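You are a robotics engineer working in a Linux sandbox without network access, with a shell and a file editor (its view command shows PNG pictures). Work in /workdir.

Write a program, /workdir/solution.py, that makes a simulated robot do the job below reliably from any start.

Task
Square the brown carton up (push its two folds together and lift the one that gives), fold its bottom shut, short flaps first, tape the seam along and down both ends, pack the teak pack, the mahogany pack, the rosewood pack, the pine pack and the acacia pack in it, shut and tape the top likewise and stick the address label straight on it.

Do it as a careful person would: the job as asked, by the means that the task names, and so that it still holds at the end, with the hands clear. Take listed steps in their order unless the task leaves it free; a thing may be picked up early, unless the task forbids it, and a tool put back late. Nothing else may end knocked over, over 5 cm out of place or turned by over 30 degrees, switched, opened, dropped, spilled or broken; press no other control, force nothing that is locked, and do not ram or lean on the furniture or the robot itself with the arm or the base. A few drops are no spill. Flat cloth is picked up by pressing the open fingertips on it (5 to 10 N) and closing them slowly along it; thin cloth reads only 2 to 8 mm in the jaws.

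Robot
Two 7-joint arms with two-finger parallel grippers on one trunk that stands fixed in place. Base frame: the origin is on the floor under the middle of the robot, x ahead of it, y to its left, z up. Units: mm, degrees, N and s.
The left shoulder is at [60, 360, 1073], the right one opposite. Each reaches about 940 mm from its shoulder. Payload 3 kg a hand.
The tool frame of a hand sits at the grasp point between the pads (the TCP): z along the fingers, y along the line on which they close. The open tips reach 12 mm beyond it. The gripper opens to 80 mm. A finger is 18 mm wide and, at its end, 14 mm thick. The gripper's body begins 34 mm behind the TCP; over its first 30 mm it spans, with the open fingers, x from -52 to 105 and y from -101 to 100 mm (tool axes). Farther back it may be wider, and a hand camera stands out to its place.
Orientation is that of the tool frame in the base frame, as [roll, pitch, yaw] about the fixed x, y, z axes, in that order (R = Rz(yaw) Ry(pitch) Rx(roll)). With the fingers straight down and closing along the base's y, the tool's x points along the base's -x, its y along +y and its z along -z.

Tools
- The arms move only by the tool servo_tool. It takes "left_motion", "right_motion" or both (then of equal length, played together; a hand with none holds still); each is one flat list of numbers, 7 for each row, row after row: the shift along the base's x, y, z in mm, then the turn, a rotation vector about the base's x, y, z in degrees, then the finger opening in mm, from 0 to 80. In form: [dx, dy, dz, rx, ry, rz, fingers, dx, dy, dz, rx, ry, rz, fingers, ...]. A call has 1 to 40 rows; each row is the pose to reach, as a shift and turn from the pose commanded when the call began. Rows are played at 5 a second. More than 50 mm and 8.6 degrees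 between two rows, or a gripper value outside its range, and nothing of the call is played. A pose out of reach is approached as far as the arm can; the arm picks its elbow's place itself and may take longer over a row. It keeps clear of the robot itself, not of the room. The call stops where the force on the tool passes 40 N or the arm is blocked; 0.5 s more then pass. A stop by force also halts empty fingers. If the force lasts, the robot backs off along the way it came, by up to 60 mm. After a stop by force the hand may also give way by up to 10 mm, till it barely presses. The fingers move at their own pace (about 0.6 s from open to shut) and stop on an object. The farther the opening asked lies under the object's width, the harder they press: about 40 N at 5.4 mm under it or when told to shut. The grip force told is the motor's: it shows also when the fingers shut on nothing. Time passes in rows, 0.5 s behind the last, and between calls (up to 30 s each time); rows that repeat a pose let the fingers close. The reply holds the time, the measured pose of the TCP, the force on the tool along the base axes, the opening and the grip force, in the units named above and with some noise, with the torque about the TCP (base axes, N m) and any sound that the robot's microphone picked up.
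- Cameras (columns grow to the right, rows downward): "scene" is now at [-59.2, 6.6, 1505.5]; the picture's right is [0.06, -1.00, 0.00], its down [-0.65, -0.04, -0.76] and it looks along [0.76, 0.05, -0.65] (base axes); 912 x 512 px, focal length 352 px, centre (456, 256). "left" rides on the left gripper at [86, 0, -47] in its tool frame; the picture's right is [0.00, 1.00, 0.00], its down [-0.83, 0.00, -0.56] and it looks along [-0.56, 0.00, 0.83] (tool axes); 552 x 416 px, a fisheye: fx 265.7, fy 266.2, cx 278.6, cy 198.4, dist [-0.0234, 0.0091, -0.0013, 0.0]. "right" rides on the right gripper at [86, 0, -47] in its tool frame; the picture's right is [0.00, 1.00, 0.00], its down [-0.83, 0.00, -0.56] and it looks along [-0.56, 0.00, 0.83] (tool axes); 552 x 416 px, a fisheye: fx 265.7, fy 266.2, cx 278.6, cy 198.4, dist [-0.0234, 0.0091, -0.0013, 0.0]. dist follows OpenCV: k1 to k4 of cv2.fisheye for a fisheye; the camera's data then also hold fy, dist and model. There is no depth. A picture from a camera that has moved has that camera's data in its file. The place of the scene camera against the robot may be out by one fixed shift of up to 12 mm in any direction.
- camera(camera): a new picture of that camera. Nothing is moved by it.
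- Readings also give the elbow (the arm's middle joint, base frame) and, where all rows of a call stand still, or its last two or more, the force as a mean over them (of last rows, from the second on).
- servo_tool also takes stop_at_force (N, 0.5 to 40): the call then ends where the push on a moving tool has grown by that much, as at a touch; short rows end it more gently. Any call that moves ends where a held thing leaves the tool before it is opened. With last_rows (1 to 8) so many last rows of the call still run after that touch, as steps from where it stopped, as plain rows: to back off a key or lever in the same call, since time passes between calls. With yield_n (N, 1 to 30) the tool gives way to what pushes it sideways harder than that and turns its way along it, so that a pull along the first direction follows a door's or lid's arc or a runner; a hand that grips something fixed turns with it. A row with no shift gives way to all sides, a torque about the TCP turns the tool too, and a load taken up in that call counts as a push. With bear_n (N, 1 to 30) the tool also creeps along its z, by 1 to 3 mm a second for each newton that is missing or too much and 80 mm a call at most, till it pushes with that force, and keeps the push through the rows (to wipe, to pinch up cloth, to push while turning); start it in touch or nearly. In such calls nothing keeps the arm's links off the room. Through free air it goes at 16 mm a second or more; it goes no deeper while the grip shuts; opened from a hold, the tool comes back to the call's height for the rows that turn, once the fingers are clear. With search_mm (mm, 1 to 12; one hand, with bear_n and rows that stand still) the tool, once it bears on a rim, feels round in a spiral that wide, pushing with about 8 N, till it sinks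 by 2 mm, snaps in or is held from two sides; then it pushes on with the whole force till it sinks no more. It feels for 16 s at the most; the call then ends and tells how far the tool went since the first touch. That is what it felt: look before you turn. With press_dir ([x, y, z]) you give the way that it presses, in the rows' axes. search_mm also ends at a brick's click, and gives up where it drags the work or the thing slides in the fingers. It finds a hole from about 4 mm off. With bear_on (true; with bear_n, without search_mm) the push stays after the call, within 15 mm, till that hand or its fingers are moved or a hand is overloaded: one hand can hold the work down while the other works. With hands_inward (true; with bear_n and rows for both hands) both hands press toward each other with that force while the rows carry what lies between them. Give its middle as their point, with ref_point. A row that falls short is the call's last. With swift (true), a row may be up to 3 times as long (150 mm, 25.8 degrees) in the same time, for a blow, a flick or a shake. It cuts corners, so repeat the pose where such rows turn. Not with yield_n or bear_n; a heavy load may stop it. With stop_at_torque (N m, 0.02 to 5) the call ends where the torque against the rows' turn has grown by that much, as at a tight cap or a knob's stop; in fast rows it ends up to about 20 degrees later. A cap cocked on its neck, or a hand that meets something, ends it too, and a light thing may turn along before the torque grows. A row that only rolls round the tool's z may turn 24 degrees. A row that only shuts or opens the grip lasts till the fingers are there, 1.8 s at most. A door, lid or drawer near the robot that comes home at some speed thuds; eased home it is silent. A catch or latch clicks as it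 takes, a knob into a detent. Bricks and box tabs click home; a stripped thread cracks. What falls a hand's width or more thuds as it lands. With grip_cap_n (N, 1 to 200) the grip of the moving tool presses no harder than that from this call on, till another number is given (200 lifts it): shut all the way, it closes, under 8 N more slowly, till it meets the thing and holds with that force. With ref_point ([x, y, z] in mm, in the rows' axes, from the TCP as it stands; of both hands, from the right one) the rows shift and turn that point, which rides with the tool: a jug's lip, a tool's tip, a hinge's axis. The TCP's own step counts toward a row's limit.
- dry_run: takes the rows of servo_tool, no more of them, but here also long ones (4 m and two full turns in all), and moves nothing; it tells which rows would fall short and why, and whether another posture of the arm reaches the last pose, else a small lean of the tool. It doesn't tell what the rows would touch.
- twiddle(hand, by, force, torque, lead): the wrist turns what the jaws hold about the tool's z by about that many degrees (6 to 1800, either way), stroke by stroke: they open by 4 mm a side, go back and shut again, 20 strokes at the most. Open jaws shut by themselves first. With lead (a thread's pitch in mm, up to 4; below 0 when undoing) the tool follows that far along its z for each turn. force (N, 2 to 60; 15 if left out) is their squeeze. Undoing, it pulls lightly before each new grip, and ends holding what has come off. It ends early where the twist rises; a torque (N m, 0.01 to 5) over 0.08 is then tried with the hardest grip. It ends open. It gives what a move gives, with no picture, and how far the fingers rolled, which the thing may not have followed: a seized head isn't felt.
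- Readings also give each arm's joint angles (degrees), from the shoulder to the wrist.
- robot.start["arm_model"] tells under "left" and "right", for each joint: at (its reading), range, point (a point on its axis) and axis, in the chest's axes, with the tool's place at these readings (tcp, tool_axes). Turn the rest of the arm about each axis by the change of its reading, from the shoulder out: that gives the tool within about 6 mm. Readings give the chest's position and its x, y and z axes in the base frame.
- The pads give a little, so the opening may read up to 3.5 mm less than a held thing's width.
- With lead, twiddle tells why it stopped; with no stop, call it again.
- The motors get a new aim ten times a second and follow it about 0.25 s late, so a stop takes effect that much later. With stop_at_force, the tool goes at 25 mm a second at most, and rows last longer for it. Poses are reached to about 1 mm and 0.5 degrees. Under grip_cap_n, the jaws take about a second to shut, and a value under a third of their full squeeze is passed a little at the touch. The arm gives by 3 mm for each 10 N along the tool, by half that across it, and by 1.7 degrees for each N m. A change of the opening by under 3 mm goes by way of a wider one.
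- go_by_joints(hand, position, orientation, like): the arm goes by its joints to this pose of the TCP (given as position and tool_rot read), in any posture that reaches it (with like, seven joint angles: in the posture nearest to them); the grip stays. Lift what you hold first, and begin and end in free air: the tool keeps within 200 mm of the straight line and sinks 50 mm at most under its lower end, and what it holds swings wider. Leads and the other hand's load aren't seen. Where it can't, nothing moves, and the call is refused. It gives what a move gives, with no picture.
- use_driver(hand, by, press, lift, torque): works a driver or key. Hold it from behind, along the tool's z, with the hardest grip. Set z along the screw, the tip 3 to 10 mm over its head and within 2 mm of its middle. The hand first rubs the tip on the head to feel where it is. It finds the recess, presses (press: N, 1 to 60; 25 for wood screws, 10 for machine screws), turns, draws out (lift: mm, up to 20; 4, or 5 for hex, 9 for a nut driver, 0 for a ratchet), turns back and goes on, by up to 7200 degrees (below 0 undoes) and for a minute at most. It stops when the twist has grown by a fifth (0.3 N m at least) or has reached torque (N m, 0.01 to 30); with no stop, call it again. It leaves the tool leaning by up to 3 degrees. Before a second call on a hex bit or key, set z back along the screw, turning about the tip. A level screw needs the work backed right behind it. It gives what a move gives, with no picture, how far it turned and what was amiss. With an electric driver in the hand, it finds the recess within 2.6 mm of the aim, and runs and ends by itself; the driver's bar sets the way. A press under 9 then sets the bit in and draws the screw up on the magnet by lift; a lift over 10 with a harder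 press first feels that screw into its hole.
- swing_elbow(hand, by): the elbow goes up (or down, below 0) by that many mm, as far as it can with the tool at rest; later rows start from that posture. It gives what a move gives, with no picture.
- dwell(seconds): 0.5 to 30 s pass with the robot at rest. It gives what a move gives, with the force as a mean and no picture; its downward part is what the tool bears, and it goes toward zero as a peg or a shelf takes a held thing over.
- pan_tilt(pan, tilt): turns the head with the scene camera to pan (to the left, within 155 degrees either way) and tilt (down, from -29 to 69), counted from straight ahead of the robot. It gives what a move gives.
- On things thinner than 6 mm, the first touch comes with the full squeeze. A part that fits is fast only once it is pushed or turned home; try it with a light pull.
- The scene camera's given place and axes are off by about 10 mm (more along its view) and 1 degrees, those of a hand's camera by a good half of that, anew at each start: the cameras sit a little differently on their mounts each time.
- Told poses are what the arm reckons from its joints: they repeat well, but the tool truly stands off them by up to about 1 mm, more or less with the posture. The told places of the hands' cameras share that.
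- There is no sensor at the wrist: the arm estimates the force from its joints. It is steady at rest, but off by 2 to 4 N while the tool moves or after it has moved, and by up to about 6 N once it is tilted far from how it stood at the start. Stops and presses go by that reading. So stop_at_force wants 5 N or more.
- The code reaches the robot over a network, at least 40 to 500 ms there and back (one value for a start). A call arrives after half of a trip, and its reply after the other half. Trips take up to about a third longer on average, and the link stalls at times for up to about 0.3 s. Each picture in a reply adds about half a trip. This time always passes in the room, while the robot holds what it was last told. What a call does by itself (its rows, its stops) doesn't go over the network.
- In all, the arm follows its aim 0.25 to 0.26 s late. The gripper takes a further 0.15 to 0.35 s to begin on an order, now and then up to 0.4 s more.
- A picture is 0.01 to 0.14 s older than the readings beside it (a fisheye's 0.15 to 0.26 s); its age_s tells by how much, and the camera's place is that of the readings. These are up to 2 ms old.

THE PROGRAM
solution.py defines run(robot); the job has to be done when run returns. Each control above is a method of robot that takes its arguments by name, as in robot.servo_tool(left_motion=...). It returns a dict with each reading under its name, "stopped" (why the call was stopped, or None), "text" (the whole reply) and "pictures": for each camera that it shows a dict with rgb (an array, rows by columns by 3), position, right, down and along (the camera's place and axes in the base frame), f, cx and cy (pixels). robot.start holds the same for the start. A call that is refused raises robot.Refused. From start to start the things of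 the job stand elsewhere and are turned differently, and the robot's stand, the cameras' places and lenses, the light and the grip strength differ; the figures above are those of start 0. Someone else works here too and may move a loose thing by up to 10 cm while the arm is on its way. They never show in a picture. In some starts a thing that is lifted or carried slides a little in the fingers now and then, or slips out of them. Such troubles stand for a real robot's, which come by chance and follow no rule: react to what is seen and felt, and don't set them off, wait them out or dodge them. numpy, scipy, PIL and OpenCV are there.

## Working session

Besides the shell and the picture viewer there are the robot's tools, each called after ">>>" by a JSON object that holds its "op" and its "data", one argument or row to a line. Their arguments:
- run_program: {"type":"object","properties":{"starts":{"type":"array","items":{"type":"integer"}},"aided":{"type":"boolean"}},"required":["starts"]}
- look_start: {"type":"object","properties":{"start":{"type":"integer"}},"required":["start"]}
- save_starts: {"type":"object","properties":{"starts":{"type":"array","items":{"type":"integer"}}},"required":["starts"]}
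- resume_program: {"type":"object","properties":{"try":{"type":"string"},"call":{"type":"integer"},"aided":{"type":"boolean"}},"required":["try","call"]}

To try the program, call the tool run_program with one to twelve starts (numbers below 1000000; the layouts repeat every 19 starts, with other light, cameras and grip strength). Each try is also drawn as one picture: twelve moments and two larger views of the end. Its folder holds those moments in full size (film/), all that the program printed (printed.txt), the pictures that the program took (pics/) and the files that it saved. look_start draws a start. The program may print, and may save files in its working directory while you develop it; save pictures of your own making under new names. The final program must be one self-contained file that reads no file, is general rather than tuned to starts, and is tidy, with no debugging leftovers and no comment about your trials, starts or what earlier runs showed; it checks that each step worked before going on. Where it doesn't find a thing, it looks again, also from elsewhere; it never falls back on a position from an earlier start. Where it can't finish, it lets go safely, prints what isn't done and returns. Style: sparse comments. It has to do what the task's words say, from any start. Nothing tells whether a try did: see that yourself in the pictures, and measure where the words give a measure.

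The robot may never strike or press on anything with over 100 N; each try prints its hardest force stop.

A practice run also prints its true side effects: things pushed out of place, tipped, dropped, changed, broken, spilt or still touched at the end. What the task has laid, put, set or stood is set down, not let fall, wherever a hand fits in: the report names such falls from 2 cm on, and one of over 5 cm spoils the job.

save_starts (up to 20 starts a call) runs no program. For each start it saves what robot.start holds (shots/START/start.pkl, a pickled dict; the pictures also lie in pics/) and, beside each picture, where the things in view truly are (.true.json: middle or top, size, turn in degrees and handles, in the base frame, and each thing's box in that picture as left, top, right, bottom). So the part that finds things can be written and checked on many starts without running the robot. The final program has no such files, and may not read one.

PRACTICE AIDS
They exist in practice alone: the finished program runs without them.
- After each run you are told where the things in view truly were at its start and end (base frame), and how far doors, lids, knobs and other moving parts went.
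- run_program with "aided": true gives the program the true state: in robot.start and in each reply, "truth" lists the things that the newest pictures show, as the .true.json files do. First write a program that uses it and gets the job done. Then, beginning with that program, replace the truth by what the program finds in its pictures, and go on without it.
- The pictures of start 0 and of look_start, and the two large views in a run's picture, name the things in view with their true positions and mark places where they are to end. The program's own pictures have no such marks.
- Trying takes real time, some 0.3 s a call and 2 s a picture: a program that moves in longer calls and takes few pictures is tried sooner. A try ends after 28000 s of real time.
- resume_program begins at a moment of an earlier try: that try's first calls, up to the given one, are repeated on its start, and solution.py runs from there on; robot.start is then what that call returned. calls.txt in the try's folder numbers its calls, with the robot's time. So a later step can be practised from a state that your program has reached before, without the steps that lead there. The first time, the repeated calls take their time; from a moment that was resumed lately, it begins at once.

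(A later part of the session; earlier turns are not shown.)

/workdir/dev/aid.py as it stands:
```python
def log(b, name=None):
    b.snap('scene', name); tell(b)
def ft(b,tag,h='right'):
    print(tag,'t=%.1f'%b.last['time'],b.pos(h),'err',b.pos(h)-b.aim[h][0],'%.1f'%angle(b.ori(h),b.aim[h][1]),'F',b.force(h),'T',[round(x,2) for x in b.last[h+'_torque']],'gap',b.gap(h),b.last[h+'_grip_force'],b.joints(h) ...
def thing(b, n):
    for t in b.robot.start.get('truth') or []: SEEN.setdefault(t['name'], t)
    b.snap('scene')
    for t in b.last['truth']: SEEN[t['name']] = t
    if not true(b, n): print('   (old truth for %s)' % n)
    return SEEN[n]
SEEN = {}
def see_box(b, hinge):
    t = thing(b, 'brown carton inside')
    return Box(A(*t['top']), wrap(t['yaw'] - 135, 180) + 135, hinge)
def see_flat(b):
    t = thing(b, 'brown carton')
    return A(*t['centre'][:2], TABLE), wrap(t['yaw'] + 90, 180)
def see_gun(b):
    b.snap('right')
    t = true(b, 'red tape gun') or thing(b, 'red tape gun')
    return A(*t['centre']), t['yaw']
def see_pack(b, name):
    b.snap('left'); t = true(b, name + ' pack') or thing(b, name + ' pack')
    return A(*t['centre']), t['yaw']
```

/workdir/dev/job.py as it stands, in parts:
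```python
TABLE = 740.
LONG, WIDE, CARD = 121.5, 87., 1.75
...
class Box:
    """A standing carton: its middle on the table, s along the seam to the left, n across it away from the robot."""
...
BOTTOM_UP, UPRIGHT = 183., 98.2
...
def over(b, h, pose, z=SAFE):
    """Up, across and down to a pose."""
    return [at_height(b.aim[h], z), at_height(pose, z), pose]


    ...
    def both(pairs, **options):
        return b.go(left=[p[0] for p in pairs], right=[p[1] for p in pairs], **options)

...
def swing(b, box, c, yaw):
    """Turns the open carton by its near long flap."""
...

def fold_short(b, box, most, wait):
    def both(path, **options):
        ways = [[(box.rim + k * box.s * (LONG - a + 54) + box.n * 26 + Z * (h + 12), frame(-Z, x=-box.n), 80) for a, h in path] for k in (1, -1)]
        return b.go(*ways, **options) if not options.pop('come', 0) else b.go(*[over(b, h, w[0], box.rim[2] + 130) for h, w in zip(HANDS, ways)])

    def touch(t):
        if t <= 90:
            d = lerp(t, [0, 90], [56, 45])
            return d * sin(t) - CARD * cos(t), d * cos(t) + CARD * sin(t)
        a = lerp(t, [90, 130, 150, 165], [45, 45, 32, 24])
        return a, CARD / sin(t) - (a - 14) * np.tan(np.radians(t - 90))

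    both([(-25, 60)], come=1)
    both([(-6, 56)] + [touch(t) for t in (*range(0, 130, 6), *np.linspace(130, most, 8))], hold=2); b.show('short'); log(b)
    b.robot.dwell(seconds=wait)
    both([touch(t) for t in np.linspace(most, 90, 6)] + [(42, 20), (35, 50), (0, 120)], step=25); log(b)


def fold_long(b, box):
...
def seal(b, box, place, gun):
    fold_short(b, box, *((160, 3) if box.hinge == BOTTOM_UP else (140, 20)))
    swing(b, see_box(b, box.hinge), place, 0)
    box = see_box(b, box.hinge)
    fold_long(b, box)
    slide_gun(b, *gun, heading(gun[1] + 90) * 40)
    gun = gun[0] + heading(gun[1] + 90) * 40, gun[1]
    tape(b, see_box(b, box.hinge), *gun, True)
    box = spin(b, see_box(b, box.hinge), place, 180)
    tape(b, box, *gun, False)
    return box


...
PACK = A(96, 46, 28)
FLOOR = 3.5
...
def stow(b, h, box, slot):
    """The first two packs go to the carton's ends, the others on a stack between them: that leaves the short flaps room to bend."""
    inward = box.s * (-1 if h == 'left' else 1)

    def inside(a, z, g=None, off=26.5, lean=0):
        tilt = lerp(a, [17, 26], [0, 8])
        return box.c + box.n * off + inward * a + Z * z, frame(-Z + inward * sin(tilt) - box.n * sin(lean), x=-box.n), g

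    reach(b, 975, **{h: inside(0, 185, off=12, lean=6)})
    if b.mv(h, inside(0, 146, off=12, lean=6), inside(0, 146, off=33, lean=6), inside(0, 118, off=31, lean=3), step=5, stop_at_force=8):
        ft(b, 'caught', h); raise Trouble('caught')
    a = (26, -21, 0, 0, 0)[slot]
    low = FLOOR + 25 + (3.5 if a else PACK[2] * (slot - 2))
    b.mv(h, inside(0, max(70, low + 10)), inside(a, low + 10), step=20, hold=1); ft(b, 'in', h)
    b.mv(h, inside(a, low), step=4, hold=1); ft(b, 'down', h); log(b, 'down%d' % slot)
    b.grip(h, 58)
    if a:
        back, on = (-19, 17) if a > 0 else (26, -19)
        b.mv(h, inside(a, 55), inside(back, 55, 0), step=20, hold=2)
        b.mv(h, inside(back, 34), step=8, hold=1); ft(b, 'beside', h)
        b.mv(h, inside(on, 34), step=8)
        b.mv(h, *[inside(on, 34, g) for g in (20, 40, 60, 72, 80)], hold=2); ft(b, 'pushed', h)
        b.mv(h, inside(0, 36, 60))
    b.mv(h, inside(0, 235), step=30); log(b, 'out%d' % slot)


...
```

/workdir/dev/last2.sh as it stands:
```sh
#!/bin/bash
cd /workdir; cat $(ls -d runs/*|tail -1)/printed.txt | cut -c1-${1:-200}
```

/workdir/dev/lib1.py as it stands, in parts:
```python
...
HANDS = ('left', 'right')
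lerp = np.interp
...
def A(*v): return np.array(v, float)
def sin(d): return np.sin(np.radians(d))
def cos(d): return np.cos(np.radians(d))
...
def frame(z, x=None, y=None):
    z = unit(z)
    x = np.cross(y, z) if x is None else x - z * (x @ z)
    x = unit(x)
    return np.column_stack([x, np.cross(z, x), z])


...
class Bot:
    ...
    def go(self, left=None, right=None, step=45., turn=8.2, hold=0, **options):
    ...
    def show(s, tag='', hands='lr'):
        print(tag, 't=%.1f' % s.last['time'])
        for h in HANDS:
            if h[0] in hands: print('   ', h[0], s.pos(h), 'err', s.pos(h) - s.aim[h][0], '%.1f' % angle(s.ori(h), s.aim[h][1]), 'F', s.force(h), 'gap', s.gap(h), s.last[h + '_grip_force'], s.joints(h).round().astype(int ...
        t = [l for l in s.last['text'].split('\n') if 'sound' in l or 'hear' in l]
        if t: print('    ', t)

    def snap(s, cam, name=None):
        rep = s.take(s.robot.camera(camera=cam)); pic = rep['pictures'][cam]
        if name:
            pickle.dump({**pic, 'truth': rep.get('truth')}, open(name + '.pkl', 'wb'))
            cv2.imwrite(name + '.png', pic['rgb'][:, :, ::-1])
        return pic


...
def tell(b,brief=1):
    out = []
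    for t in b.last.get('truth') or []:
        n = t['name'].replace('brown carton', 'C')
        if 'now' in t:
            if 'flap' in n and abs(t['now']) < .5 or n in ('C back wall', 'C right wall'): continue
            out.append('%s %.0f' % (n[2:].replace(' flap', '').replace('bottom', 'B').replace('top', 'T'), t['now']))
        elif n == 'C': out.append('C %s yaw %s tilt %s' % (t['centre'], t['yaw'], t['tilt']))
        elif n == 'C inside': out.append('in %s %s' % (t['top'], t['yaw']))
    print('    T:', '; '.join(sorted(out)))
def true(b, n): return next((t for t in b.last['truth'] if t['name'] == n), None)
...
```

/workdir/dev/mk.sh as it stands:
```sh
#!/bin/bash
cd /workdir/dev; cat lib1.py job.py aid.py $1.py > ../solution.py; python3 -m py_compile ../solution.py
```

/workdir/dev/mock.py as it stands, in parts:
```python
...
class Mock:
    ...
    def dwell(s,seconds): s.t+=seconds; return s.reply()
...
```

>>> {"op": "resume_program", "data": {
  "try": "043_start6",
  "call": 218,
  "aided": true
}}

```text
start 6: the program crashed; ended at 640 s after 142 calls; force stops 1, the hardest at 45 N; side effects: sample carton back top is still touched; sample carton front top is still touched; picture: runs/047_start6/film.png
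truly, at the start (base frame, mm): brown carton middle [730.0, 15.0, 742.0], turned -90.0 degrees; teak pack middle [581.0, 299.0, 754.0], turned 86.0 degrees; brown carton inside top [685.0, 15.0, 828.0], turned -90.0 degrees; mahogany pack middle [701.0, 301.0, 754.0], turned -25.0 degrees; rosewood pack middle [857.0, 191.0, 754.0], turned 138.0 degrees; pine pack middle [723.0, 445.0, 754.0], turned -167.0 degrees; acacia pack middle [824.0, 328.0, 754.0], turned 15.0 degrees; address label middle [725.0, -515.0, 815.0], turned -90.0 degrees; brown carton back bottom flap middle [636.0, -155.0, 752.0], turned to 0.0 degrees (shut 90.0, open 0.0); brown carton right bottom flap middle [640.0, -190.0, 745.0], turned to -0.0 degrees (shut 90.0, open 0.0); brown carton back wall middle [730.0, -155.0, 752.0], turned to 178.0 degrees (shut 90.0, open 0.0); brown carton front bottom flap middle [636.0, 15.0, 742.0], turned to 0.0 degrees (shut 90.0, open 0.0); brown carton left bottom flap middle [640.0, 50.0, 749.0], turned to 0.0 degrees (shut 90.0, open 0.0); brown carton back top flap middle [824.0, -155.0, 752.0], turned to 0.0 degrees (shut 90.0, open 0.0); brown carton left wall middle [730.0, 50.0, 749.0], turned to 2.0 degrees (shut 90.0, open 0.0); red tape gun middle [744.0, -363.0, 769.0], turned 5.0 degrees
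truly, at the end (base frame, mm): brown carton middle [682.0, 40.0, 792.0], turned 0.0 degrees; teak pack middle [587.0, -74.0, 761.0], turned 90.0 degrees; mahogany pack middle [780.0, -70.0, 761.0], turned -90.0 degrees; rosewood pack middle [682.0, -75.0, 757.0], turned 91.0 degrees; pine pack middle [683.0, -73.0, 785.0], turned 90.0 degrees; acacia pack middle [683.0, -72.0, 813.0], turned -90.0 degrees; address label middle [725.0, -515.0, 815.0], turned -90.0 degrees; brown carton front top flap middle [682.0, 24.0, 883.0], turned to 22.0 degrees (shut 90.0, open 0.0); brown carton back top flap middle [683.0, -122.0, 884.0], turned to 16.5 degrees (shut 90.0, open 0.0); brown carton back wall middle [683.0, -134.0, 792.0], turned to 90.4 degrees (shut 90.0, open 0.0); brown carton left top flap middle [604.0, -47.0, 843.0], turned to 84.3 degrees (shut 90.0, open 0.0); brown carton right top flap middle [762.0, -47.0, 845.0], turned to 82.5 degrees (shut 90.0, open 0.0); brown carton front bottom flap middle [682.0, -3.0, 742.0], turned to 90.0 degrees (shut 90.0, open 0.0); brown carton back bottom flap middle [683.0, -91.0, 742.0], turned to 90.0 degrees (shut 90.0, open 0.0); brown carton left wall middle [561.0, -47.0, 792.0], turned to 89.6 degrees (shut 90.0, open 0.0); brown carton right wall middle [804.0, -47.0, 792.0], turned to 89.6 degrees (shut 90.0, open 0.0)
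truly, parts that move: brown carton back bottom flap turns from 90 (shut) to 0 (open) degrees: 0 at the start, 0 to 90.1 on the way, 90 at the end; brown carton right bottom flap turns from 90 (shut) to 0 (open) degrees: -0 at the start, -0 to 89.8 on the way, 89.7 at the end; brown carton back wall turns from 90 (shut) to 0 (open) degrees: 178 at the start, 90.4 to 178 on the way, 90.4 at the end; brown carton front bottom flap turns from 90 (shut) to 0 (open) degrees: 0 at the start, 0 to 90 on the way, 90 at the end; brown carton left bottom flap turns from 90 (shut) to 0 (open) degrees: 0 at the start, 0 to 89.8 on the way, 89.7 at the end; brown carton back top flap turns from 90 (shut) to 0 (open) degrees: 0 at the start, -1.5 to 16.5 on the way, 16.5 at the end; brown carton left wall turns from 90 (shut) to 0 (open) degrees: 2 at the start, 2 to 89.6 on the way, 89.6 at the end; brown carton left top flap turns from 90 (shut) to 0 (open) degrees: -0 at the start, -0.1 to 138.6 on the way, 84.3 at the end
, 0), ('pine', [704.0, -49.0, 785.0], -180.0, 0), ('acac', [703.0, -49.0, 813.0], 0.0, 0)]
short t=596.1
    l [702.   83.1 825.4] err [ 0.  -3.9  1.7] 0.4 F [ 0.7 -6.4  2.3] gap 80.0 0.9 [21 44  3 91 -2 45 24] [612.  69.  23.]
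    r [ 701.6 -183.5  823.6] err [-0.4  3.5 -0.1] 0.6 F [3.8 4.2 2.2] gap 80.0 0.1 [  6  40  11 100 -10  41  21] [578.  64.  15.]
    T: C [591.0, -49.0, 792.0] yaw 90.0 tilt 90; back B 90; back T -2; left B 90; left T 138; left wall 89; right B 90; right T 134
    T: C [591.0, -49.0, 792.0] yaw 90.0 tilt 90; back T -1; left B 90; left T 84; left wall 89; right B 90; right T 82
pinch t=626.2
    l [588.9 -50.  908.7] err [-0.1  0.   0.5] 0.3 F [-0.5 -0.7 -0.4] gap 3.2 21.2 [ 21  33  19  99 -14  50 -44] [582.  74. -52.]
    T: C [675.0, 38.0, 793.0] yaw 1.0 tilt 90; back T -1; front B 90; left B 90; left T 84; left wall 89; right T 82
long ready t=637.6
    l [675.5  70.7 910.2] err [0.5 0.2 0.1] 0.3 F [ 0.1 -1.1 -0.7] gap 60.2 0.1 [ -9  35  34 106  17  36 -85] [558.  62. -85.]
    r [ 675.  -170.6  908.1] err [ 0.  -0.1 -2. ] 0.3 F [ 3.   0.6 -1.5] gap 60.0 0.0 [   5   27    7  109   39   45 -106] [536.  65. -94.]
  STOP stopped in row 11 (right hand): the force on the tool passed its limit at 45 N (the readings are from after the stop); the commanded pose is now the measured one []
Traceback (most recent call last):
  File "solution.py", line 579, in run
    fold_long(b, box)
    ~~~~~~~~~^^^^^^^^
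  File "solution.py", line 375, in fold_long
    both([(0, -5)] + [(t, 1) for t in range(0, 46, 5)], hold=1); b.show('long 45'); log(b)
    ~~~~^^^^^^^^^^^^^^^^^^^^^^^^^^^^^^^^^^^^^^^^^^^^^^^^^^^^^^^
  File "solution.py", line 372, in both
    return b.go(*[[pose(k, *p) for p in path] for k in (1, -1)], **options)
           ~~~~^^^^^^^^^^^^^^^^^^^^^^^^^^^^^^^^^^^^^^^^^^^^^^^^^^^^^^^^^^^^
  File "solution.py", line 116, in go
    return self.play({h: r + r[-1:] * hold for h, r in rows.items()}, **options)
           ~~~~~~~~~^^^^^^^^^^^^^^^^^^^^^^^^^^^^^^^^^^^^^^^^^^^^^^^^^^^^^^^^^^^^
  File "solution.py", line 135, in play
    raise Trouble(why)
<run_path>.Trouble: stopped in row 11 (right hand): the force on the tool passed its limit at 45 N (the readings are from after the stop); the commanded pose is now the measured one
```

```bash
cd /workdir; dev/last2.sh 190 | head -90
```

```text
teak [581. 299. 754.] 86.0
pack t=404.1 [581.8 298.6 764.4] err [ 0.8 -0.4 -0.6] 0.2 F [-0.4 -0.4 -0.3] T [0.05, -0.14, 0.25] gap 45.8 21.0 [ 14  30  -6 130   9  20 -94] []
  STOP stopped in row 5 (left hand): the held thing left the tool; the commanded pose is now the measured one []
teak [567. 303. 754.] 81.0
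pack t=416.0 [566.9 302.7 765.4] err [-0.1 -0.3  0.4] 0.2 F [-0.5 -0.7 -1. ] T [0.03, 0.05, 0.11] gap 45.8 20.1 [ 14  29  -6 133   9  18 -99] []
in t=431.3 [703.1 -75.9 782.4] err [0.6 0.1 0.4] 0.2 F [-1.6  0.  -1.2] T [-0.12, -0.09, 0.18] gap 45.8 20.8 [35 62 -4 65 13 50 26] []
down t=432.7 [702.6 -76.2 772.4] err [ 0.1 -0.2  0.4] 0.2 F [-1.  -0.6  0.2] T [-0.01, -0.15, 0.24] gap 45.8 20.8 [35 64 -4 64 13 49 26] []
    T: C [592.0, -51.0, 792.0] yaw 90.0 tilt 90; back B 90; back T -1; left B 90; left wall 89; right B 90
beside t=437.7 [702.1 -31.2 774.2] err [-0.4 -0.2  0.2] 0.1 F [ 1.5 -0.2  0.7] T [-0.12, 0.17, 0.3] gap 0.0 16.8 [ 38  60 -10  69  11  51  26] []
pushed t=442.5 [702.2 -67.1 774.6] err [-0.3 -0.1  0.6] 0.1 F [-0.9  0.4 -1.5] T [-0.09, 0.11, 0.12] gap 80.0 0.1 [39 65 -9 60 10 56 29] []
    T: C [592.0, -50.0, 792.0] yaw 90.0 tilt 90; back B 90; back T -1; left wall 89; right B 90
[('teak', [705.0, -145.0, 761.0], -180.0, 0)]
mahogany [701. 301. 754.] -25.0
pack t=454.2 [700.7 300.5 764.9] err [-0.3 -0.5 -0.1] 0.2 F [0.1 0.3 0.9] T [-0.24, -0.02, 0.32] gap 45.8 21.0 [ 15  44 -10 104  12  34 -28] []
in t=469.3 [702.7 -28.8 782.3] err [0.2 0.2 0.3] 0.4 F [-0.1 -1.3 -0.9] T [0.0, -0.11, 0.16] gap 45.8 21.0 [ 38  59 -10  70  11  52  26] []
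down t=470.8 [702.7 -29.2 772.7] err [ 0.2 -0.2  0.7] 0.3 F [-0.6  0.  -0.9] T [-0.17, 0.06, 0.26] gap 45.8 21.2 [ 38  61 -10  69  11  52  26] []
    T: C [592.0, -48.0, 792.0] yaw 90.0 tilt 90; back B 90; back T -1; front B 90; in [679.0, -48.0, 748.0] 90.0; left B 90; left wall 89; right B 90
beside t=475.6 [702.3 -76.3 774.1] err [-0.2 -0.3  0.1] 0.3 F [-1.   0.4  0.5] T [-0.09, -0.26, 0.31] gap 0.0 11.6 [36 63 -5 64 15 49 25] []
pushed t=480.6 [702.7 -31.  774.8] err [0.2 0.  0.8] 0.3 F [-0.3 -0.4 -1.4] T [-0.1, -0.04, 0.08] gap 80.0 0.0 [ 38  60 -10  69  11  52  26] []
    T: C [591.0, -49.0, 792.0] yaw 90.0 tilt 90; back B 90; back T -1; front T -1; in [678.0, -50.0, 748.0] 90.0; left wall 89
[('teak', [704.0, -145.0, 761.0], -180.0, 0), ('maho', [702.0, 48.0, 761.0], 0.0, 0)]
rosewood [857. 191. 754.] 138.0
press t=495.7 [862.7 189.2 782.7] err [ 0.1 -0.6  4.9] 0.3 F [-1.3  0.2  6.1] T [-0.19, 0.22, 0.33] gap 5.5 0.0 [   4   69   14   57  -18   42 -173] []
drawn t=497.3 [825.4 197.7 782.7] err [ 1.9 -0.4  4.9] 0.3 F [ 3.8 -2.2  6.1] T [0.23, 0.04, 0.28] gap 5.5 0.0 [   2   60   13   75  -19   33 -170] []
    T: C [591.0, -49.0, 792.0] yaw 90.0 tilt 90; back B 90; back T -1; front B 90; front T -1; in [678.0, -50.0, 748.0] 90.0; right B 90
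rosewood [819. 200. 754.] 138.0
pack t=511.3 [819.1 200.1 765.2] err [0.1 0.1 0.2] 0.1 F [-0.9  0.3 -0.4] T [-0.07, -0.07, 0.1] gap 45.8 21.3 [ 15  68  -6  57   7  56 -33] []
in t=524.7 [701.8 -50.6 778.9] err [-0.7 -0.6  0.4] 0.1 F [-0.4 -0.1 -1. ] T [0.04, -0.11, 0.21] gap 45.8 21.0 [ 40  62 -11  65  12  54  28] []
down t=526.1 [703.6 -51.2 773. ] err [ 1.1 -1.2  4.5] 0.4 F [-0.6 -0.2 -1.6] T [-0.14, 0.05, 0.24] gap 45.8 20.5 [ 40  63 -11  64  12  53  27] []
    T: C [591.0, -49.0, 792.0] yaw 90.0 tilt 90; back B 90; back T -2; front B 90; left B 90; left wall 89; right B 90
    T: C [591.0, -49.0, 792.0] yaw 90.0 tilt 90; back B 90; back T -2; front B 90; left wall 89
[('teak', [704.0, -145.0, 761.0], -180.0, 0), ('maho', [702.0, 48.0, 761.0], 0.0, 0), ('rose', [706.0, -49.0, 757.0], -180.0, 0)]
pine [723. 445. 754.] -167.0
pack t=539.2 [723.2 444.7 764.9] err [ 0.2 -0.3 -0.1] 0.0 F [-0.6  0.1  0.4] T [-0.03, 0.01, 0.35] gap 45.5 21.0 [-3 46 -4 97  5 37  3] []
in t=553.3 [702.2 -49.9 806.4] err [-0.3  0.1 -0.1] 0.2 F [-0.9 -0.9  0. ] T [0.13, -0.21, 0.35] gap 45.5 20.7 [30 59  4 67 -4 55 34] []
down t=554.7 [702.9 -50.1 802.5] err [ 0.4 -0.1  6. ] 0.1 F [-2.3  1.8  8.3] T [0.13, 0.04, 0.27] gap 45.5 21.1 [30 59  4 66 -5 55 34] []
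    T: C [591.0, -49.0, 792.0] yaw 90.0 tilt 90; back B 90; back T -2; front B 90; in [678.0, -50.0, 748.0] 90.0; left B 90; left wall 89; right B 90
    T: C [591.0, -49.0, 792.0] yaw 90.0 tilt 90; back B 90; back T -2; in [678.0, -50.0, 748.0] 90.0; left wall 89
[('teak', [704.0, -145.0, 761.0], -180.0, 0), ('maho', [702.0, 48.0, 761.0], 0.0, 0), ('rose', [706.0, -49.0, 757.0], -180.0, 0), ('pine', [704.0, -49.0, 785.0], -180.0, 0)]
acacia [824. 328. 754.] 15.0
pack t=567.4 [823.7 327.8 765.3] err [-0.3 -0.2  0.3] 0.2 F [0.4 0.  0. ] T [-0.17, 0.11, 0.32] gap 45.8 21.3 [ 4 64 -2 63  2 53 17] []
in t=580.6 [702.5 -49.8 835.2] err [0.  0.2 0.7] 0.4 F [ 1.2  0.5 -1.7] T [0.09, 0.03, 0.26] gap 45.8 20.7 [30 56  4 67 -4 58 34] []
down t=582.0 [702.2 -49.8 824.9] err [-0.3  0.2  0.4] 0.4 F [-0.1  0.   0.1] T [0.05, -0.19, 0.38] gap 45.8 20.3 [30 57  4 67 -4 57 34] []
    T: C [591.0, -49.0, 792.0] yaw 90.0 tilt 90; back B 90; back T -2; front B 90; in [678.0, -50.0, 748.0] 90.0; left B 90; right B 90
    T: C [591.0, -49.0, 792.0] yaw 90.0 tilt 90; back B 90; back T -2; in [678.0, -50.0, 748.0] 90.0; left wall 89
[('teak', [704.0, -145.0, 761.0], -180.0, 0), ('maho', [702.0, 48.0, 761.0], 0.0, 0), ('rose', [706.0, -49.0, 757.0], -180.0, 0), ('pine', [704.0, -49.0, 785.0], -180.0, 0), ('acac', [703.0,
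short t=596.1
    l [702.   83.1 825.4] err [ 0.  -3.9  1.7] 0.4 F [ 0.7 -6.4  2.3] gap 80.0 0.9 [21 44  3 91 -2 45 24] [612.  69.  23.]
    r [ 701.6 -183.5  823.6] err [-0.4  3.5 -0.1] 0.6 F [3.8 4.2 2.2] gap 80.0 0.1 [  6  40  11 100 -10  41  21] [578.  64.  15.]
    T: C [591.0, -49.0, 792.0] yaw 90.0 tilt 90; back B 90; back T -2; left B 90; left T 138; left wall 89; right B 90; right T 134
    T: C [591.0, -49.0, 792.0] yaw 90.0 tilt 90; back T -1; left B 90; left T 84; left wall 89; right B 90; right T 82
pinch t=626.2
    l [588.9 -50.  908.7] err [-0.1  0.   0.5] 0.3 F [-0.5 -0.7 -0.4] gap 3.2 21.2 [ 21  33  19  99 -14  50 -44] [582.  74. -52.]
    T: C [675.0, 38.0, 793.0] yaw 1.0 tilt 90; back T -1; front B 90; left B 90; left T 84; left wall 89; right T 82
long ready t=637.6
    l [675.5  70.7 910.2] err [0.5 0.2 0.1] 0.3 F [ 0.1 -1.1 -0.7] gap 60.2 0.1 [ -9  35  34 106  17  36 -85] [558.  62. -85.]
    r [ 675.  -170.6  908.1] err [ 0.  -0.1 -2. ] 0.3 F [ 3.   0.6 -1.5] gap 60.0 0.0 [   5   27    7  109   39   45 -106] [536.  65. -94.]
  STOP stopped in row 11 (right hand): the force on the tool passed its limit at 45 N (the readings are from after the stop); the commanded pose is now the measured one []
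Traceback (most recent call last):
  File "solution.py", line 579, in run
    fold_long(b, box)
    ~~~~~~~~~^^^^^^^^
  File "solution.py", line 375, in fold_long
    both([(0, -5)] + [(t, 1) for t in range(0, 46, 5)], hold=1); b.show('long 45'); log(b)
    ~~~~^^^^^^^^^^^^^^^^^^^^^^^^^^^^^^^^^^^^^^^^^^^^^^^^^^^^^^^
  File "solution.py", line 372, in both
    return b.go(*[[pose(k, *p) for p in path] for k in (1, -1)], **options)
           ~~~~^^^^^^^^^^^^^^^^^^^^^^^^^^^^^^^^^^^^^^^^^^^^^^^^^^^^^^^^^^^^
  File "solution.py", line 116, in go
    return self.play({h: r + r[-1:] * hold for h, r in rows.items()}, **options)
           ~~~~~~~~~^^^^^^^^^^^^^^^^^^^^^^^^^^^^^^^^^^^^^^^^^^^^^^^^^^^^^^^^^^^^
  File "solution.py", line 135, in play
    raise Trouble(why)
<run_path>.Trouble: stopped in row 11 (right hand): the force on the tool passed its limit at 45 N (the readings are from after the stop); the commanded pose is now the measured one
```

View /workdir/runs/047_start6/film.png

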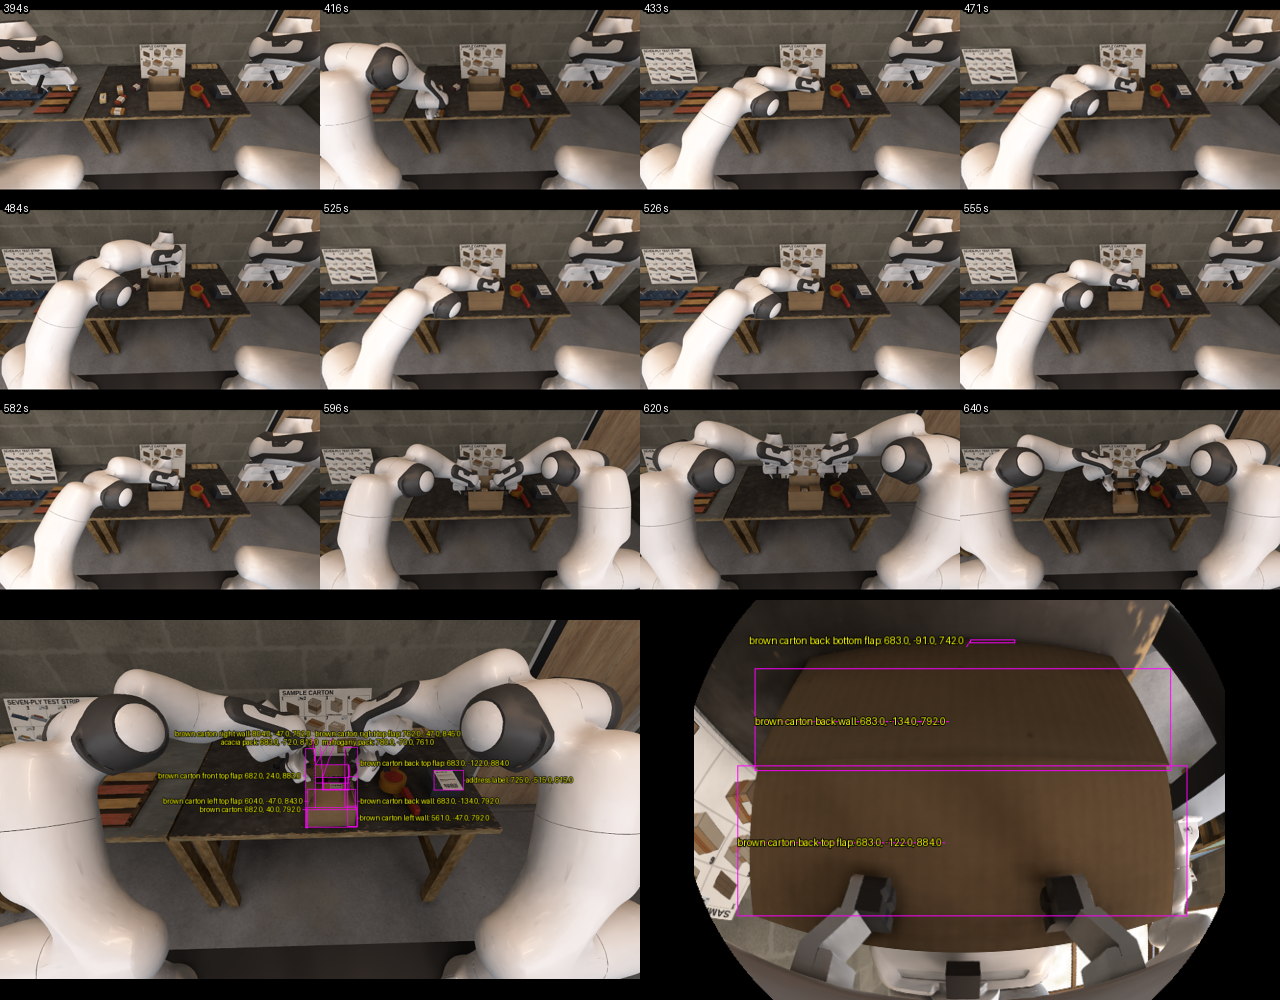

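```bash
cd /workdir; grep -n "" runs/047_start6/calls.txt | sed -n '335,362p' | cut -c1-80; grep -A4 "^short" runs/039_start6/printed.txt | cut -c1-200; grep -A4 "^long" runs/039_start6/printed.txt | cut -c1-200
```

```text
335:335 570.4 s servo_tool
336:336 572.9 s servo_tool
337:337 573.8 s swing_elbow
338:338 574.8 s servo_tool
339:339 579.2 s servo_tool
340:340 580.6 s servo_tool
341:341 582.0 s servo_tool
342:342 582.1 s camera
343:343 583.6 s servo_tool
344:344 585.4 s servo_tool
345:345 585.5 s camera
346:346 585.8 s camera
347:347 588.9 s servo_tool
348:348 596.1 s servo_tool
349:349 596.2 s camera
350:350 616.9 s dwell
351:351 620.1 s servo_tool
352:352 620.4 s camera
353:353 624.3 s servo_tool
354:354 626.2 s servo_tool
355:355 631.0 s servo_tool
356:356 632.6 s servo_tool
357:357 633.6 s servo_tool
358:358 633.7 s camera
359:359 637.6 s servo_tool
360:360 640.4 s servo_tool
short t=98.5
    l [701.   91.5 905.6] err [-1.  -4.3  0.3] 0.2 F [-0.3 -6.6  0.4] gap 80.0 0.1 [ 11  37  14  91 -10  53  28] [608.  77.  23.]
    r [ 701.5 -197.3  905. ] err [-0.5  4.5 -0.3] 0.5 F [ 0.9  7.9 -0.8] gap 80.0 1.2 [ 15  30   0 101   1  48  13] [575.  73.  14.]
    T: C [588.0, -53.0, 876.0] yaw -90.0 tilt 90; in [675.0, -53.0, 921.0] -90.0; left B 154; left wall 90
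    T: C [589.0, -53.0, 876.0] yaw -90.0 tilt 90; in [676.0, -53.0, 921.0] -90.0; left B 91; left wall 90; right B 90
long ready t=122.4
    l [675.2  73.3 994.3] err [ 0.2 -0.2 -0.6] 0.3 F [-0.5  0.4 -0.2] gap 59.5 0.0 [-17  29  42 104  14  44 -80] [563.  70. -81.]
    r [ 675.3 -167.7  995.1] err [ 0.3 -0.2  0.2] 0.2 F [ 3.1  1.2 -1.3] gap 59.5 0.0 [  20   20  -10  107   41   56 -104] [544.  74. -89.]
long 45 t=125.4
    l [676.1  10.6 980.8] err [1.1 3.4 0.7] 0.2 F [ 0.1  9.  -0.4] gap 59.5 0.0 [ -9  34  40  99  10  41 -73] [582.  67. -76.]
    r [ 675.9 -104.6  981.2] err [ 0.9 -3.4  1.1] 0.1 F [ 3.2 -8.3 -0.4] gap 59.5 0.1 [  25   23  -10  104   42   52 -100] [554.  70. -84.]
    T: C [676.0, 40.0, 876.0] yaw -180.0 tilt 90; back B 44; front B 43; front T 1; in [676.0, -47.0, 921.0] -180.0; left B 91; left wall 89; right B 90
long 90 t=129.2
    l [676.4 -10.4 943.6] err [1.4 1.6 4.5] 0.2 F [-0.8  4.7  8.7] gap 59.5 0.1 [ -5  39  38  98   8  37 -72] [587.  64. -76.]
    r [675.8 -83.7 943.7] err [ 0.8 -1.7  4.6] 0.0 F [ 2.1 -4.6  7.5] gap 59.5 0.0 [  26   27   -8  104   45   48 -101] [555.  65. -84.]
    T: C [676.0, 39.0, 876.0] yaw -180.0 tilt 90; back B 90; front B 90; front T 1; in [676.0, -47.0, 921.0] -180.0; left B 91; left wall 89; right B 90
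    T: C [676.0, 40.0, 876.0] yaw -180.0 tilt 90; back B 48; back T 1; front B 48; in [676.0, -47.0, 921.0] -180.0; left B 91; left wall 90; right B 90
```

```bash
cd /workdir/dev; python3 - <<'EOF'
s=open('job.py').read()
s=s.replace("""    both([(-6, 56)] + [touch(t) for t in (*range(0, 130, 6), *np.linspace(130, most, 8))], hold=2); b.show('short'); log(b)
    b.robot.dwell(seconds=wait)
""","""    home = touch(most) + A(-.6, -.8) * push
    both([(-6, 56)] + [touch(t) for t in (*range(0, 130, 6), *np.linspace(130, most, 8))] + [(home + touch(most)) / 2, home], hold=2); b.show('short'); log(b)
    b.robot.dwell(seconds=wait); log(b)
""").replace("def fold_short(b, box, most, wait):","def fold_short(b, box, most, push, wait):")
s=s.replace("*((160, 3) if box.hinge == BOTTOM_UP else (140, 20))","*((160, 0, 4) if box.hinge == BOTTOM_UP else (141, 9, 30))")
s=s.replace("low = FLOOR + 25 + (3.5 if a else PACK[2] * (slot - 2))","low = max(34, FLOOR + 25 + PACK[2] * (slot - 2))")
open('job.py','w').write(s)
s=open('lib1.py').read()
s=s.replace("out.append('%s %.0f' % (n[2:]","out.append('%s %.1f' % (n[2:]")
open('lib1.py','w').write(s)
EOF
cat > f4.py <<'EOF'
def run(robot):
    b=Bot(robot); box=Box(A(678,-49,0),90,UPRIGHT)
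    place=A(675,-50,TABLE)
    fold_short(b, box, 141, 9, 20)
    fold_short(b, box, 141, 9, 30)
    swing(b, box, place, 0)
    box=see_box(b,UPRIGHT); print(box.c,box.yaw)
    fold_long(b, box)
EOF
./mk.sh f4
```

```text
(no output)
```

>>> {"op": "resume_program", "data": {
  "try": "047_start6",
  "call": 346,
  "aided": true
}}

```text
start 6: the program ran to its end; ended at 700 s after 28 calls; force stops 2, the hardest at 58 N; side effects: none; picture: runs/048_start6/film.png
truly, at the start (base frame, mm): brown carton middle [730.0, 15.0, 742.0], turned -90.0 degrees; teak pack middle [581.0, 299.0, 754.0], turned 86.0 degrees; brown carton inside top [685.0, 15.0, 828.0], turned -90.0 degrees; mahogany pack middle [701.0, 301.0, 754.0], turned -25.0 degrees; rosewood pack middle [857.0, 191.0, 754.0], turned 138.0 degrees; pine pack middle [723.0, 445.0, 754.0], turned -167.0 degrees; acacia pack middle [824.0, 328.0, 754.0], turned 15.0 degrees; address label middle [725.0, -515.0, 815.0], turned -90.0 degrees; brown carton back bottom flap middle [636.0, -155.0, 752.0], turned to 0.0 degrees (shut 90.0, open 0.0); brown carton right bottom flap middle [640.0, -190.0, 745.0], turned to -0.0 degrees (shut 90.0, open 0.0); brown carton back wall middle [730.0, -155.0, 752.0], turned to 178.0 degrees (shut 90.0, open 0.0); brown carton front bottom flap middle [636.0, 15.0, 742.0], turned to 0.0 degrees (shut 90.0, open 0.0); brown carton left bottom flap middle [640.0, 50.0, 749.0], turned to 0.0 degrees (shut 90.0, open 0.0); brown carton back top flap middle [824.0, -155.0, 752.0], turned to 0.0 degrees (shut 90.0, open 0.0); brown carton left wall middle [730.0, 50.0, 749.0], turned to 2.0 degrees (shut 90.0, open 0.0); red tape gun middle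 [744.0, -363.0, 769.0], turned 5.0 degrees
truly, at the end (base frame, mm): brown carton middle [678.0, 40.0, 792.0], turned 0.0 degrees; teak pack middle [581.0, 300.0, 754.0], turned 86.0 degrees; brown carton inside top [678.0, -47.0, 748.0], turned 0.0 degrees; mahogany pack middle [701.0, 301.0, 754.0], turned -25.0 degrees; rosewood pack middle [857.0, 191.0, 754.0], turned 138.0 degrees; pine pack middle [723.0, 445.0, 754.0], turned -167.0 degrees; acacia pack middle [824.0, 328.0, 754.0], turned 15.0 degrees; address label middle [725.0, -515.0, 815.0], turned -90.0 degrees; brown carton back top flap middle [680.0, -102.0, 872.0], turned to 47.8 degrees (shut 90.0, open 0.0); brown carton front top flap middle [678.0, 8.0, 872.0], turned to 47.8 degrees (shut 90.0, open 0.0); brown carton right top flap middle [758.0, -47.0, 839.0], turned to 90.2 degrees (shut 90.0, open 0.0); brown carton left top flap middle [600.0, -47.0, 835.0], turned to 96.0 degrees (shut 90.0, open 0.0); brown carton back wall middle [680.0, -134.0, 792.0], turned to 90.6 degrees (shut 90.0, open 0.0); brown carton left wall middle [557.0, -47.0, 792.0], turned to 89.4 degrees (shut 90.0, open 0.0); brown carton right wall middle [801.0, -47.0, 792.0], turned to 89.4 degrees (shut 90.0, open 0.0); brown carton back bottom flap middle [680.0, -91.0, 742.0], turned to 90.0 degrees (shut 90.0, open 0.0)
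truly, parts that move: brown carton back bottom flap turns from 90 (shut) to 0 (open) degrees: 0 at the start, 0 to 90.1 on the way, 90 at the end; brown carton right bottom flap turns from 90 (shut) to 0 (open) degrees: -0 at the start, -0 to 89.8 on the way, 89.7 at the end; brown carton back wall turns from 90 (shut) to 0 (open) degrees: 178 at the start, 90.6 to 178 on the way, 90.6 at the end; brown carton front bottom flap turns from 90 (shut) to 0 (open) degrees: 0 at the start, 0 to 90 on the way, 90 at the end; brown carton left bottom flap turns from 90 (shut) to 0 (open) degrees: 0 at the start, 0 to 89.8 on the way, 89.7 at the end; brown carton back top flap turns from 90 (shut) to 0 (open) degrees: 0 at the start, -0.8 to 90.3 on the way, 47.8 at the end; brown carton left wall turns from 90 (shut) to 0 (open) degrees: 2 at the start, 2 to 89.4 on the way, 89.4 at the end; brown carton left top flap turns from 90 (shut) to 0 (open) degrees: -0 at the start, -0 to 157.3 on the way, 96 at the end
k T 1.0; front T 0.5; in [677.0, -46.0, 748.0] 90.0; left T 95.1; left wall 89.4; right B 89.7; right T 88.8
short t=639.0
    l [703.7  92.8 818.5] err [-0.3 -1.3  2.2] 0.5 F [ 0.6 -3.4  3.5] gap 80.0 0.3 [20 44  2 91 -2 44 23] [610.  68.  22.]
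    r [ 704.2 -191.3  818.3] err [0.2 0.8 2. ] 0.4 F [3.3 3.6 2.7] gap 80.0 0.1 [  5  40  11 100 -10  41  21] [579.  64.  14.]
    T: C [590.0, -45.0, 792.0] yaw 90.0 tilt 90; in [677.0, -46.0, 748.0] 90.0; left B 89.7; left T 157.2; left wall 89.4; right B 89.7; right T 147.7
    T: C [590.0, -45.0, 792.0] yaw 90.0 tilt 90; in [677.0, -46.0, 748.0] 90.0; left B 89.7; left T 157.3; left wall 89.4; right B 89.7; right T 147.8
    T: C [590.0, -46.0, 792.0] yaw 89.0 tilt 90; back T 1.0; front T 0.5; in [677.0, -46.0, 748.0] 89.0; left T 96.2; left wall 89.4; right B 89.7; right T 90.2
pinch t=678.7
    l [590.2 -48.5 908.4] err [-0.8  0.5  0.2] 0.2 F [-0.6  0.4  0.3] gap 3.2 20.8 [ 21  33  19  98 -14  51 -44] [583.  74. -53.]
    T: C [677.0, 39.0, 792.0] yaw 0.0 tilt 90; back T 1.0; front B 90.0; in [678.0, -48.0, 748.0] 0.0; left T 96.1; left wall 89.4; right T 90.1
[678. -48. 740.] 180.0
long ready t=690.0
    l [677.9  72.9 910. ] err [-0.1  0.4 -0.1] 0.3 F [ 0.2 -0.2  0.1] gap 59.8 0.1 [-10  35  34 105  17  36 -86] [559.  62. -85.]
    r [ 678.3 -168.5  910. ] err [ 0.3  0.  -0.1] 0.1 F [ 1.9  0.5 -2.6] gap 60.0 0.0 [   5   27    7  108   38   45 -106] [539.  65. -93.]
long 45 t=693.1
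    l [679.1   9.5 896.5] err [1.1 3.3 1.2] 0.1 F [0.2 7.5 1.2] gap 59.8 0.1 [ -2  40  32  99  14  34 -80] [582.  60. -80.]
    r [ 678.7 -104.5  896.2] err [ 0.7 -2.3  0.9] 0.3 F [ 3.4 -6.8  0.5] gap 60.0 0.1 [  10   31    9  105   38   41 -101] [552.  62. -88.]
    T: C [678.0, 40.0, 793.0] yaw 0.0 tilt 90; back B 89.9; back T 44.2; front B 90.0; front T 44.0; in [678.0, -47.0, 748.0] 0.0; left T 96.0; left wall 89.4; right T 90.0
long 90 t=696.8
    l [679.1 -11.5 860. ] err [1.1 1.5 5.7] 0.2 F [-1.3  4.   8.9] gap 59.8 0.0 [  1  46  30  96  13  31 -79] [591.  57. -80.]
    r [679.  -84.3 859.4] err [ 1.  -1.3  5.1] 0.2 F [ 1.9 -3.4  8.4] gap 60.0 0.0 [  11   36   10  103   38   37 -101] [559.  58. -89.]
    T: C [678.0, 40.0, 792.0] yaw 0.0 tilt 90; back B 90.0; back T 90.3; front B 90.0; front T 90.3; in [678.0, -47.0, 748.0] 0.0; left T 96.0; right B 89.7; right T 90.4
    T: C [678.0, 40.0, 792.0] yaw 0.0 tilt 90; back B 90.0; back T 47.8; front T 47.8; in [678.0, -47.0, 748.0] 0.0; left T 96.0; left wall 89.4; right T 90.2
```

```bash
cd /workdir; dev/last2.sh 190 | head -50
```

```text
short t=605.6
    l [704.2  91.7 818.8] err [ 0.2 -2.4  2.5] 0.7 F [-1.4 -3.1  4.2] gap 80.0 0.8 [20 44  2 91 -2 44 23] [610.  68.  22.]
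    r [ 704.  -188.9  819.1] err [0.  3.2 2.8] 0.4 F [1.8 2.9 4.2] gap 80.0 0.1 [  5  40  10 100 -10  41  21] [579.  64.  15.]
    T: C [590.0, -45.0, 792.0] yaw 90.0 tilt 90; in [677.0, -45.0, 748.0] 90.0; left B 89.7; left T 154.7; left wall 89.4; right B 89.7; right T 144.9
    T: C [590.0, -45.0, 792.0] yaw 90.0 tilt 90; in [677.0, -45.0, 748.0] 90.0; left B 89.7; left T 155.6; left wall 89.4; right B 89.7; right T 145.7
    T: C [590.0, -45.0, 792.0] yaw 90.0 tilt 90; back T 1.0; front T 0.5; in [677.0, -46.0, 748.0] 90.0; left T 95.1; left wall 89.4; right B 89.7; right T 88.8
short t=639.0
    l [703.7  92.8 818.5] err [-0.3 -1.3  2.2] 0.5 F [ 0.6 -3.4  3.5] gap 80.0 0.3 [20 44  2 91 -2 44 23] [610.  68.  22.]
    r [ 704.2 -191.3  818.3] err [0.2 0.8 2. ] 0.4 F [3.3 3.6 2.7] gap 80.0 0.1 [  5  40  11 100 -10  41  21] [579.  64.  14.]
    T: C [590.0, -45.0, 792.0] yaw 90.0 tilt 90; in [677.0, -46.0, 748.0] 90.0; left B 89.7; left T 157.2; left wall 89.4; right B 89.7; right T 147.7
    T: C [590.0, -45.0, 792.0] yaw 90.0 tilt 90; in [677.0, -46.0, 748.0] 90.0; left B 89.7; left T 157.3; left wall 89.4; right B 89.7; right T 147.8
    T: C [590.0, -46.0, 792.0] yaw 89.0 tilt 90; back T 1.0; front T 0.5; in [677.0, -46.0, 748.0] 89.0; left T 96.2; left wall 89.4; right B 89.7; right T 90.2
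pinch t=678.7
    l [590.2 -48.5 908.4] err [-0.8  0.5  0.2] 0.2 F [-0.6  0.4  0.3] gap 3.2 20.8 [ 21  33  19  98 -14  51 -44] [583.  74. -53.]
    T: C [677.0, 39.0, 792.0] yaw 0.0 tilt 90; back T 1.0; front B 90.0; in [678.0, -48.0, 748.0] 0.0; left T 96.1; left wall 89.4; right T 90.1
[678. -48. 740.] 180.0
long ready t=690.0
    l [677.9  72.9 910. ] err [-0.1  0.4 -0.1] 0.3 F [ 0.2 -0.2  0.1] gap 59.8 0.1 [-10  35  34 105  17  36 -86] [559.  62. -85.]
    r [ 678.3 -168.5  910. ] err [ 0.3  0.  -0.1] 0.1 F [ 1.9  0.5 -2.6] gap 60.0 0.0 [   5   27    7  108   38   45 -106] [539.  65. -93.]
long 45 t=693.1
    l [679.1   9.5 896.5] err [1.1 3.3 1.2] 0.1 F [0.2 7.5 1.2] gap 59.8 0.1 [ -2  40  32  99  14  34 -80] [582.  60. -80.]
    r [ 678.7 -104.5  896.2] err [ 0.7 -2.3  0.9] 0.3 F [ 3.4 -6.8  0.5] gap 60.0 0.1 [  10   31    9  105   38   41 -101] [552.  62. -88.]
    T: C [678.0, 40.0, 793.0] yaw 0.0 tilt 90; back B 89.9; back T 44.2; front B 90.0; front T 44.0; in [678.0, -47.0, 748.0] 0.0; left T 96.0; left wall 89.4; right T 90.0
long 90 t=696.8
    l [679.1 -11.5 860. ] err [1.1 1.5 5.7] 0.2 F [-1.3  4.   8.9] gap 59.8 0.0 [  1  46  30  96  13  31 -79] [591.  57. -80.]
    r [679.  -84.3 859.4] err [ 1.  -1.3  5.1] 0.2 F [ 1.9 -3.4  8.4] gap 60.0 0.0 [  11   36   10  103   38   37 -101] [559.  58. -89.]
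    T: C [678.0, 40.0, 792.0] yaw 0.0 tilt 90; back B 90.0; back T 90.3; front B 90.0; front T 90.3; in [678.0, -47.0, 748.0] 0.0; left T 96.0; right B 89.7; right T 90.4
    T: C [678.0, 40.0, 792.0] yaw 0.0 tilt 90; back B 90.0; back T 47.8; front T 47.8; in [678.0, -47.0, 748.0] 0.0; left T 96.0; left wall 89.4; right T 90.2
```

```bash
cd /workdir/dev
cat > f4.py <<'EOF'
def bend(b,box,target):
    def pose(k,a,h): return (box.rim + k * box.s * (LONG - a + 54) + box.n * 26 + Z * (h + 12), frame(-Z, x=-box.n), 80)
    def touch(t):
        if t <= 90:
            d = lerp(t, [0, 90], [56, 45])
            return d * sin(t) - CARD * cos(t), d * cos(t) + CARD * sin(t)
        a = lerp(t, [90, 130, 150, 165], [45, 45, 32, 24])
        return a, CARD / sin(t) - (a - 14) * np.tan(np.radians(t - 90))
    b.go(*[over(b,h,pose(k,-25,60),box.rim[2]+130) for h,k in zip(HANDS,(1,-1))])
    b.go(*[[pose(k,-6,56)]+[pose(k,*touch(t)) for t in range(0,133,6)] for k in (1,-1)],hold=2)
    cmd={1:132.,-1:132.}
    for i in range(7):
        b.robot.dwell(seconds=3); b.snap('scene')
        now={1:true(b,'brown carton right top flap')['now'],-1:true(b,'brown carton left top flap')['now']}; print(now,cmd)
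        for k in cmd: cmd[k]+=max(0,(target-now[k])*.6)
        b.go(*[pose(k,*touch(cmd[k])) for k in (1,-1)],hold=2)
    b.robot.dwell(seconds=10); log(b)
    b.go(*[[pose(k,*p) for p in [touch(t) for t in np.linspace(cmd[k], 90, 6)] + [(42, 20), (35, 50), (0, 120)]] for k in (1,-1)],step=25); log(b)
def run(robot):
    b=Bot(robot); box=Box(A(677,-46,0),90,UPRIGHT)
    place=A(675,-50,TABLE)
    bend(b,box,138.5)
    swing(b, box, place, 0)
    box=see_box(b,UPRIGHT); print(box.c,box.yaw)
    try: fold_long(b, box)
    except Trouble: log(b)
EOF
./mk.sh f4
```

```text
(no output)
```

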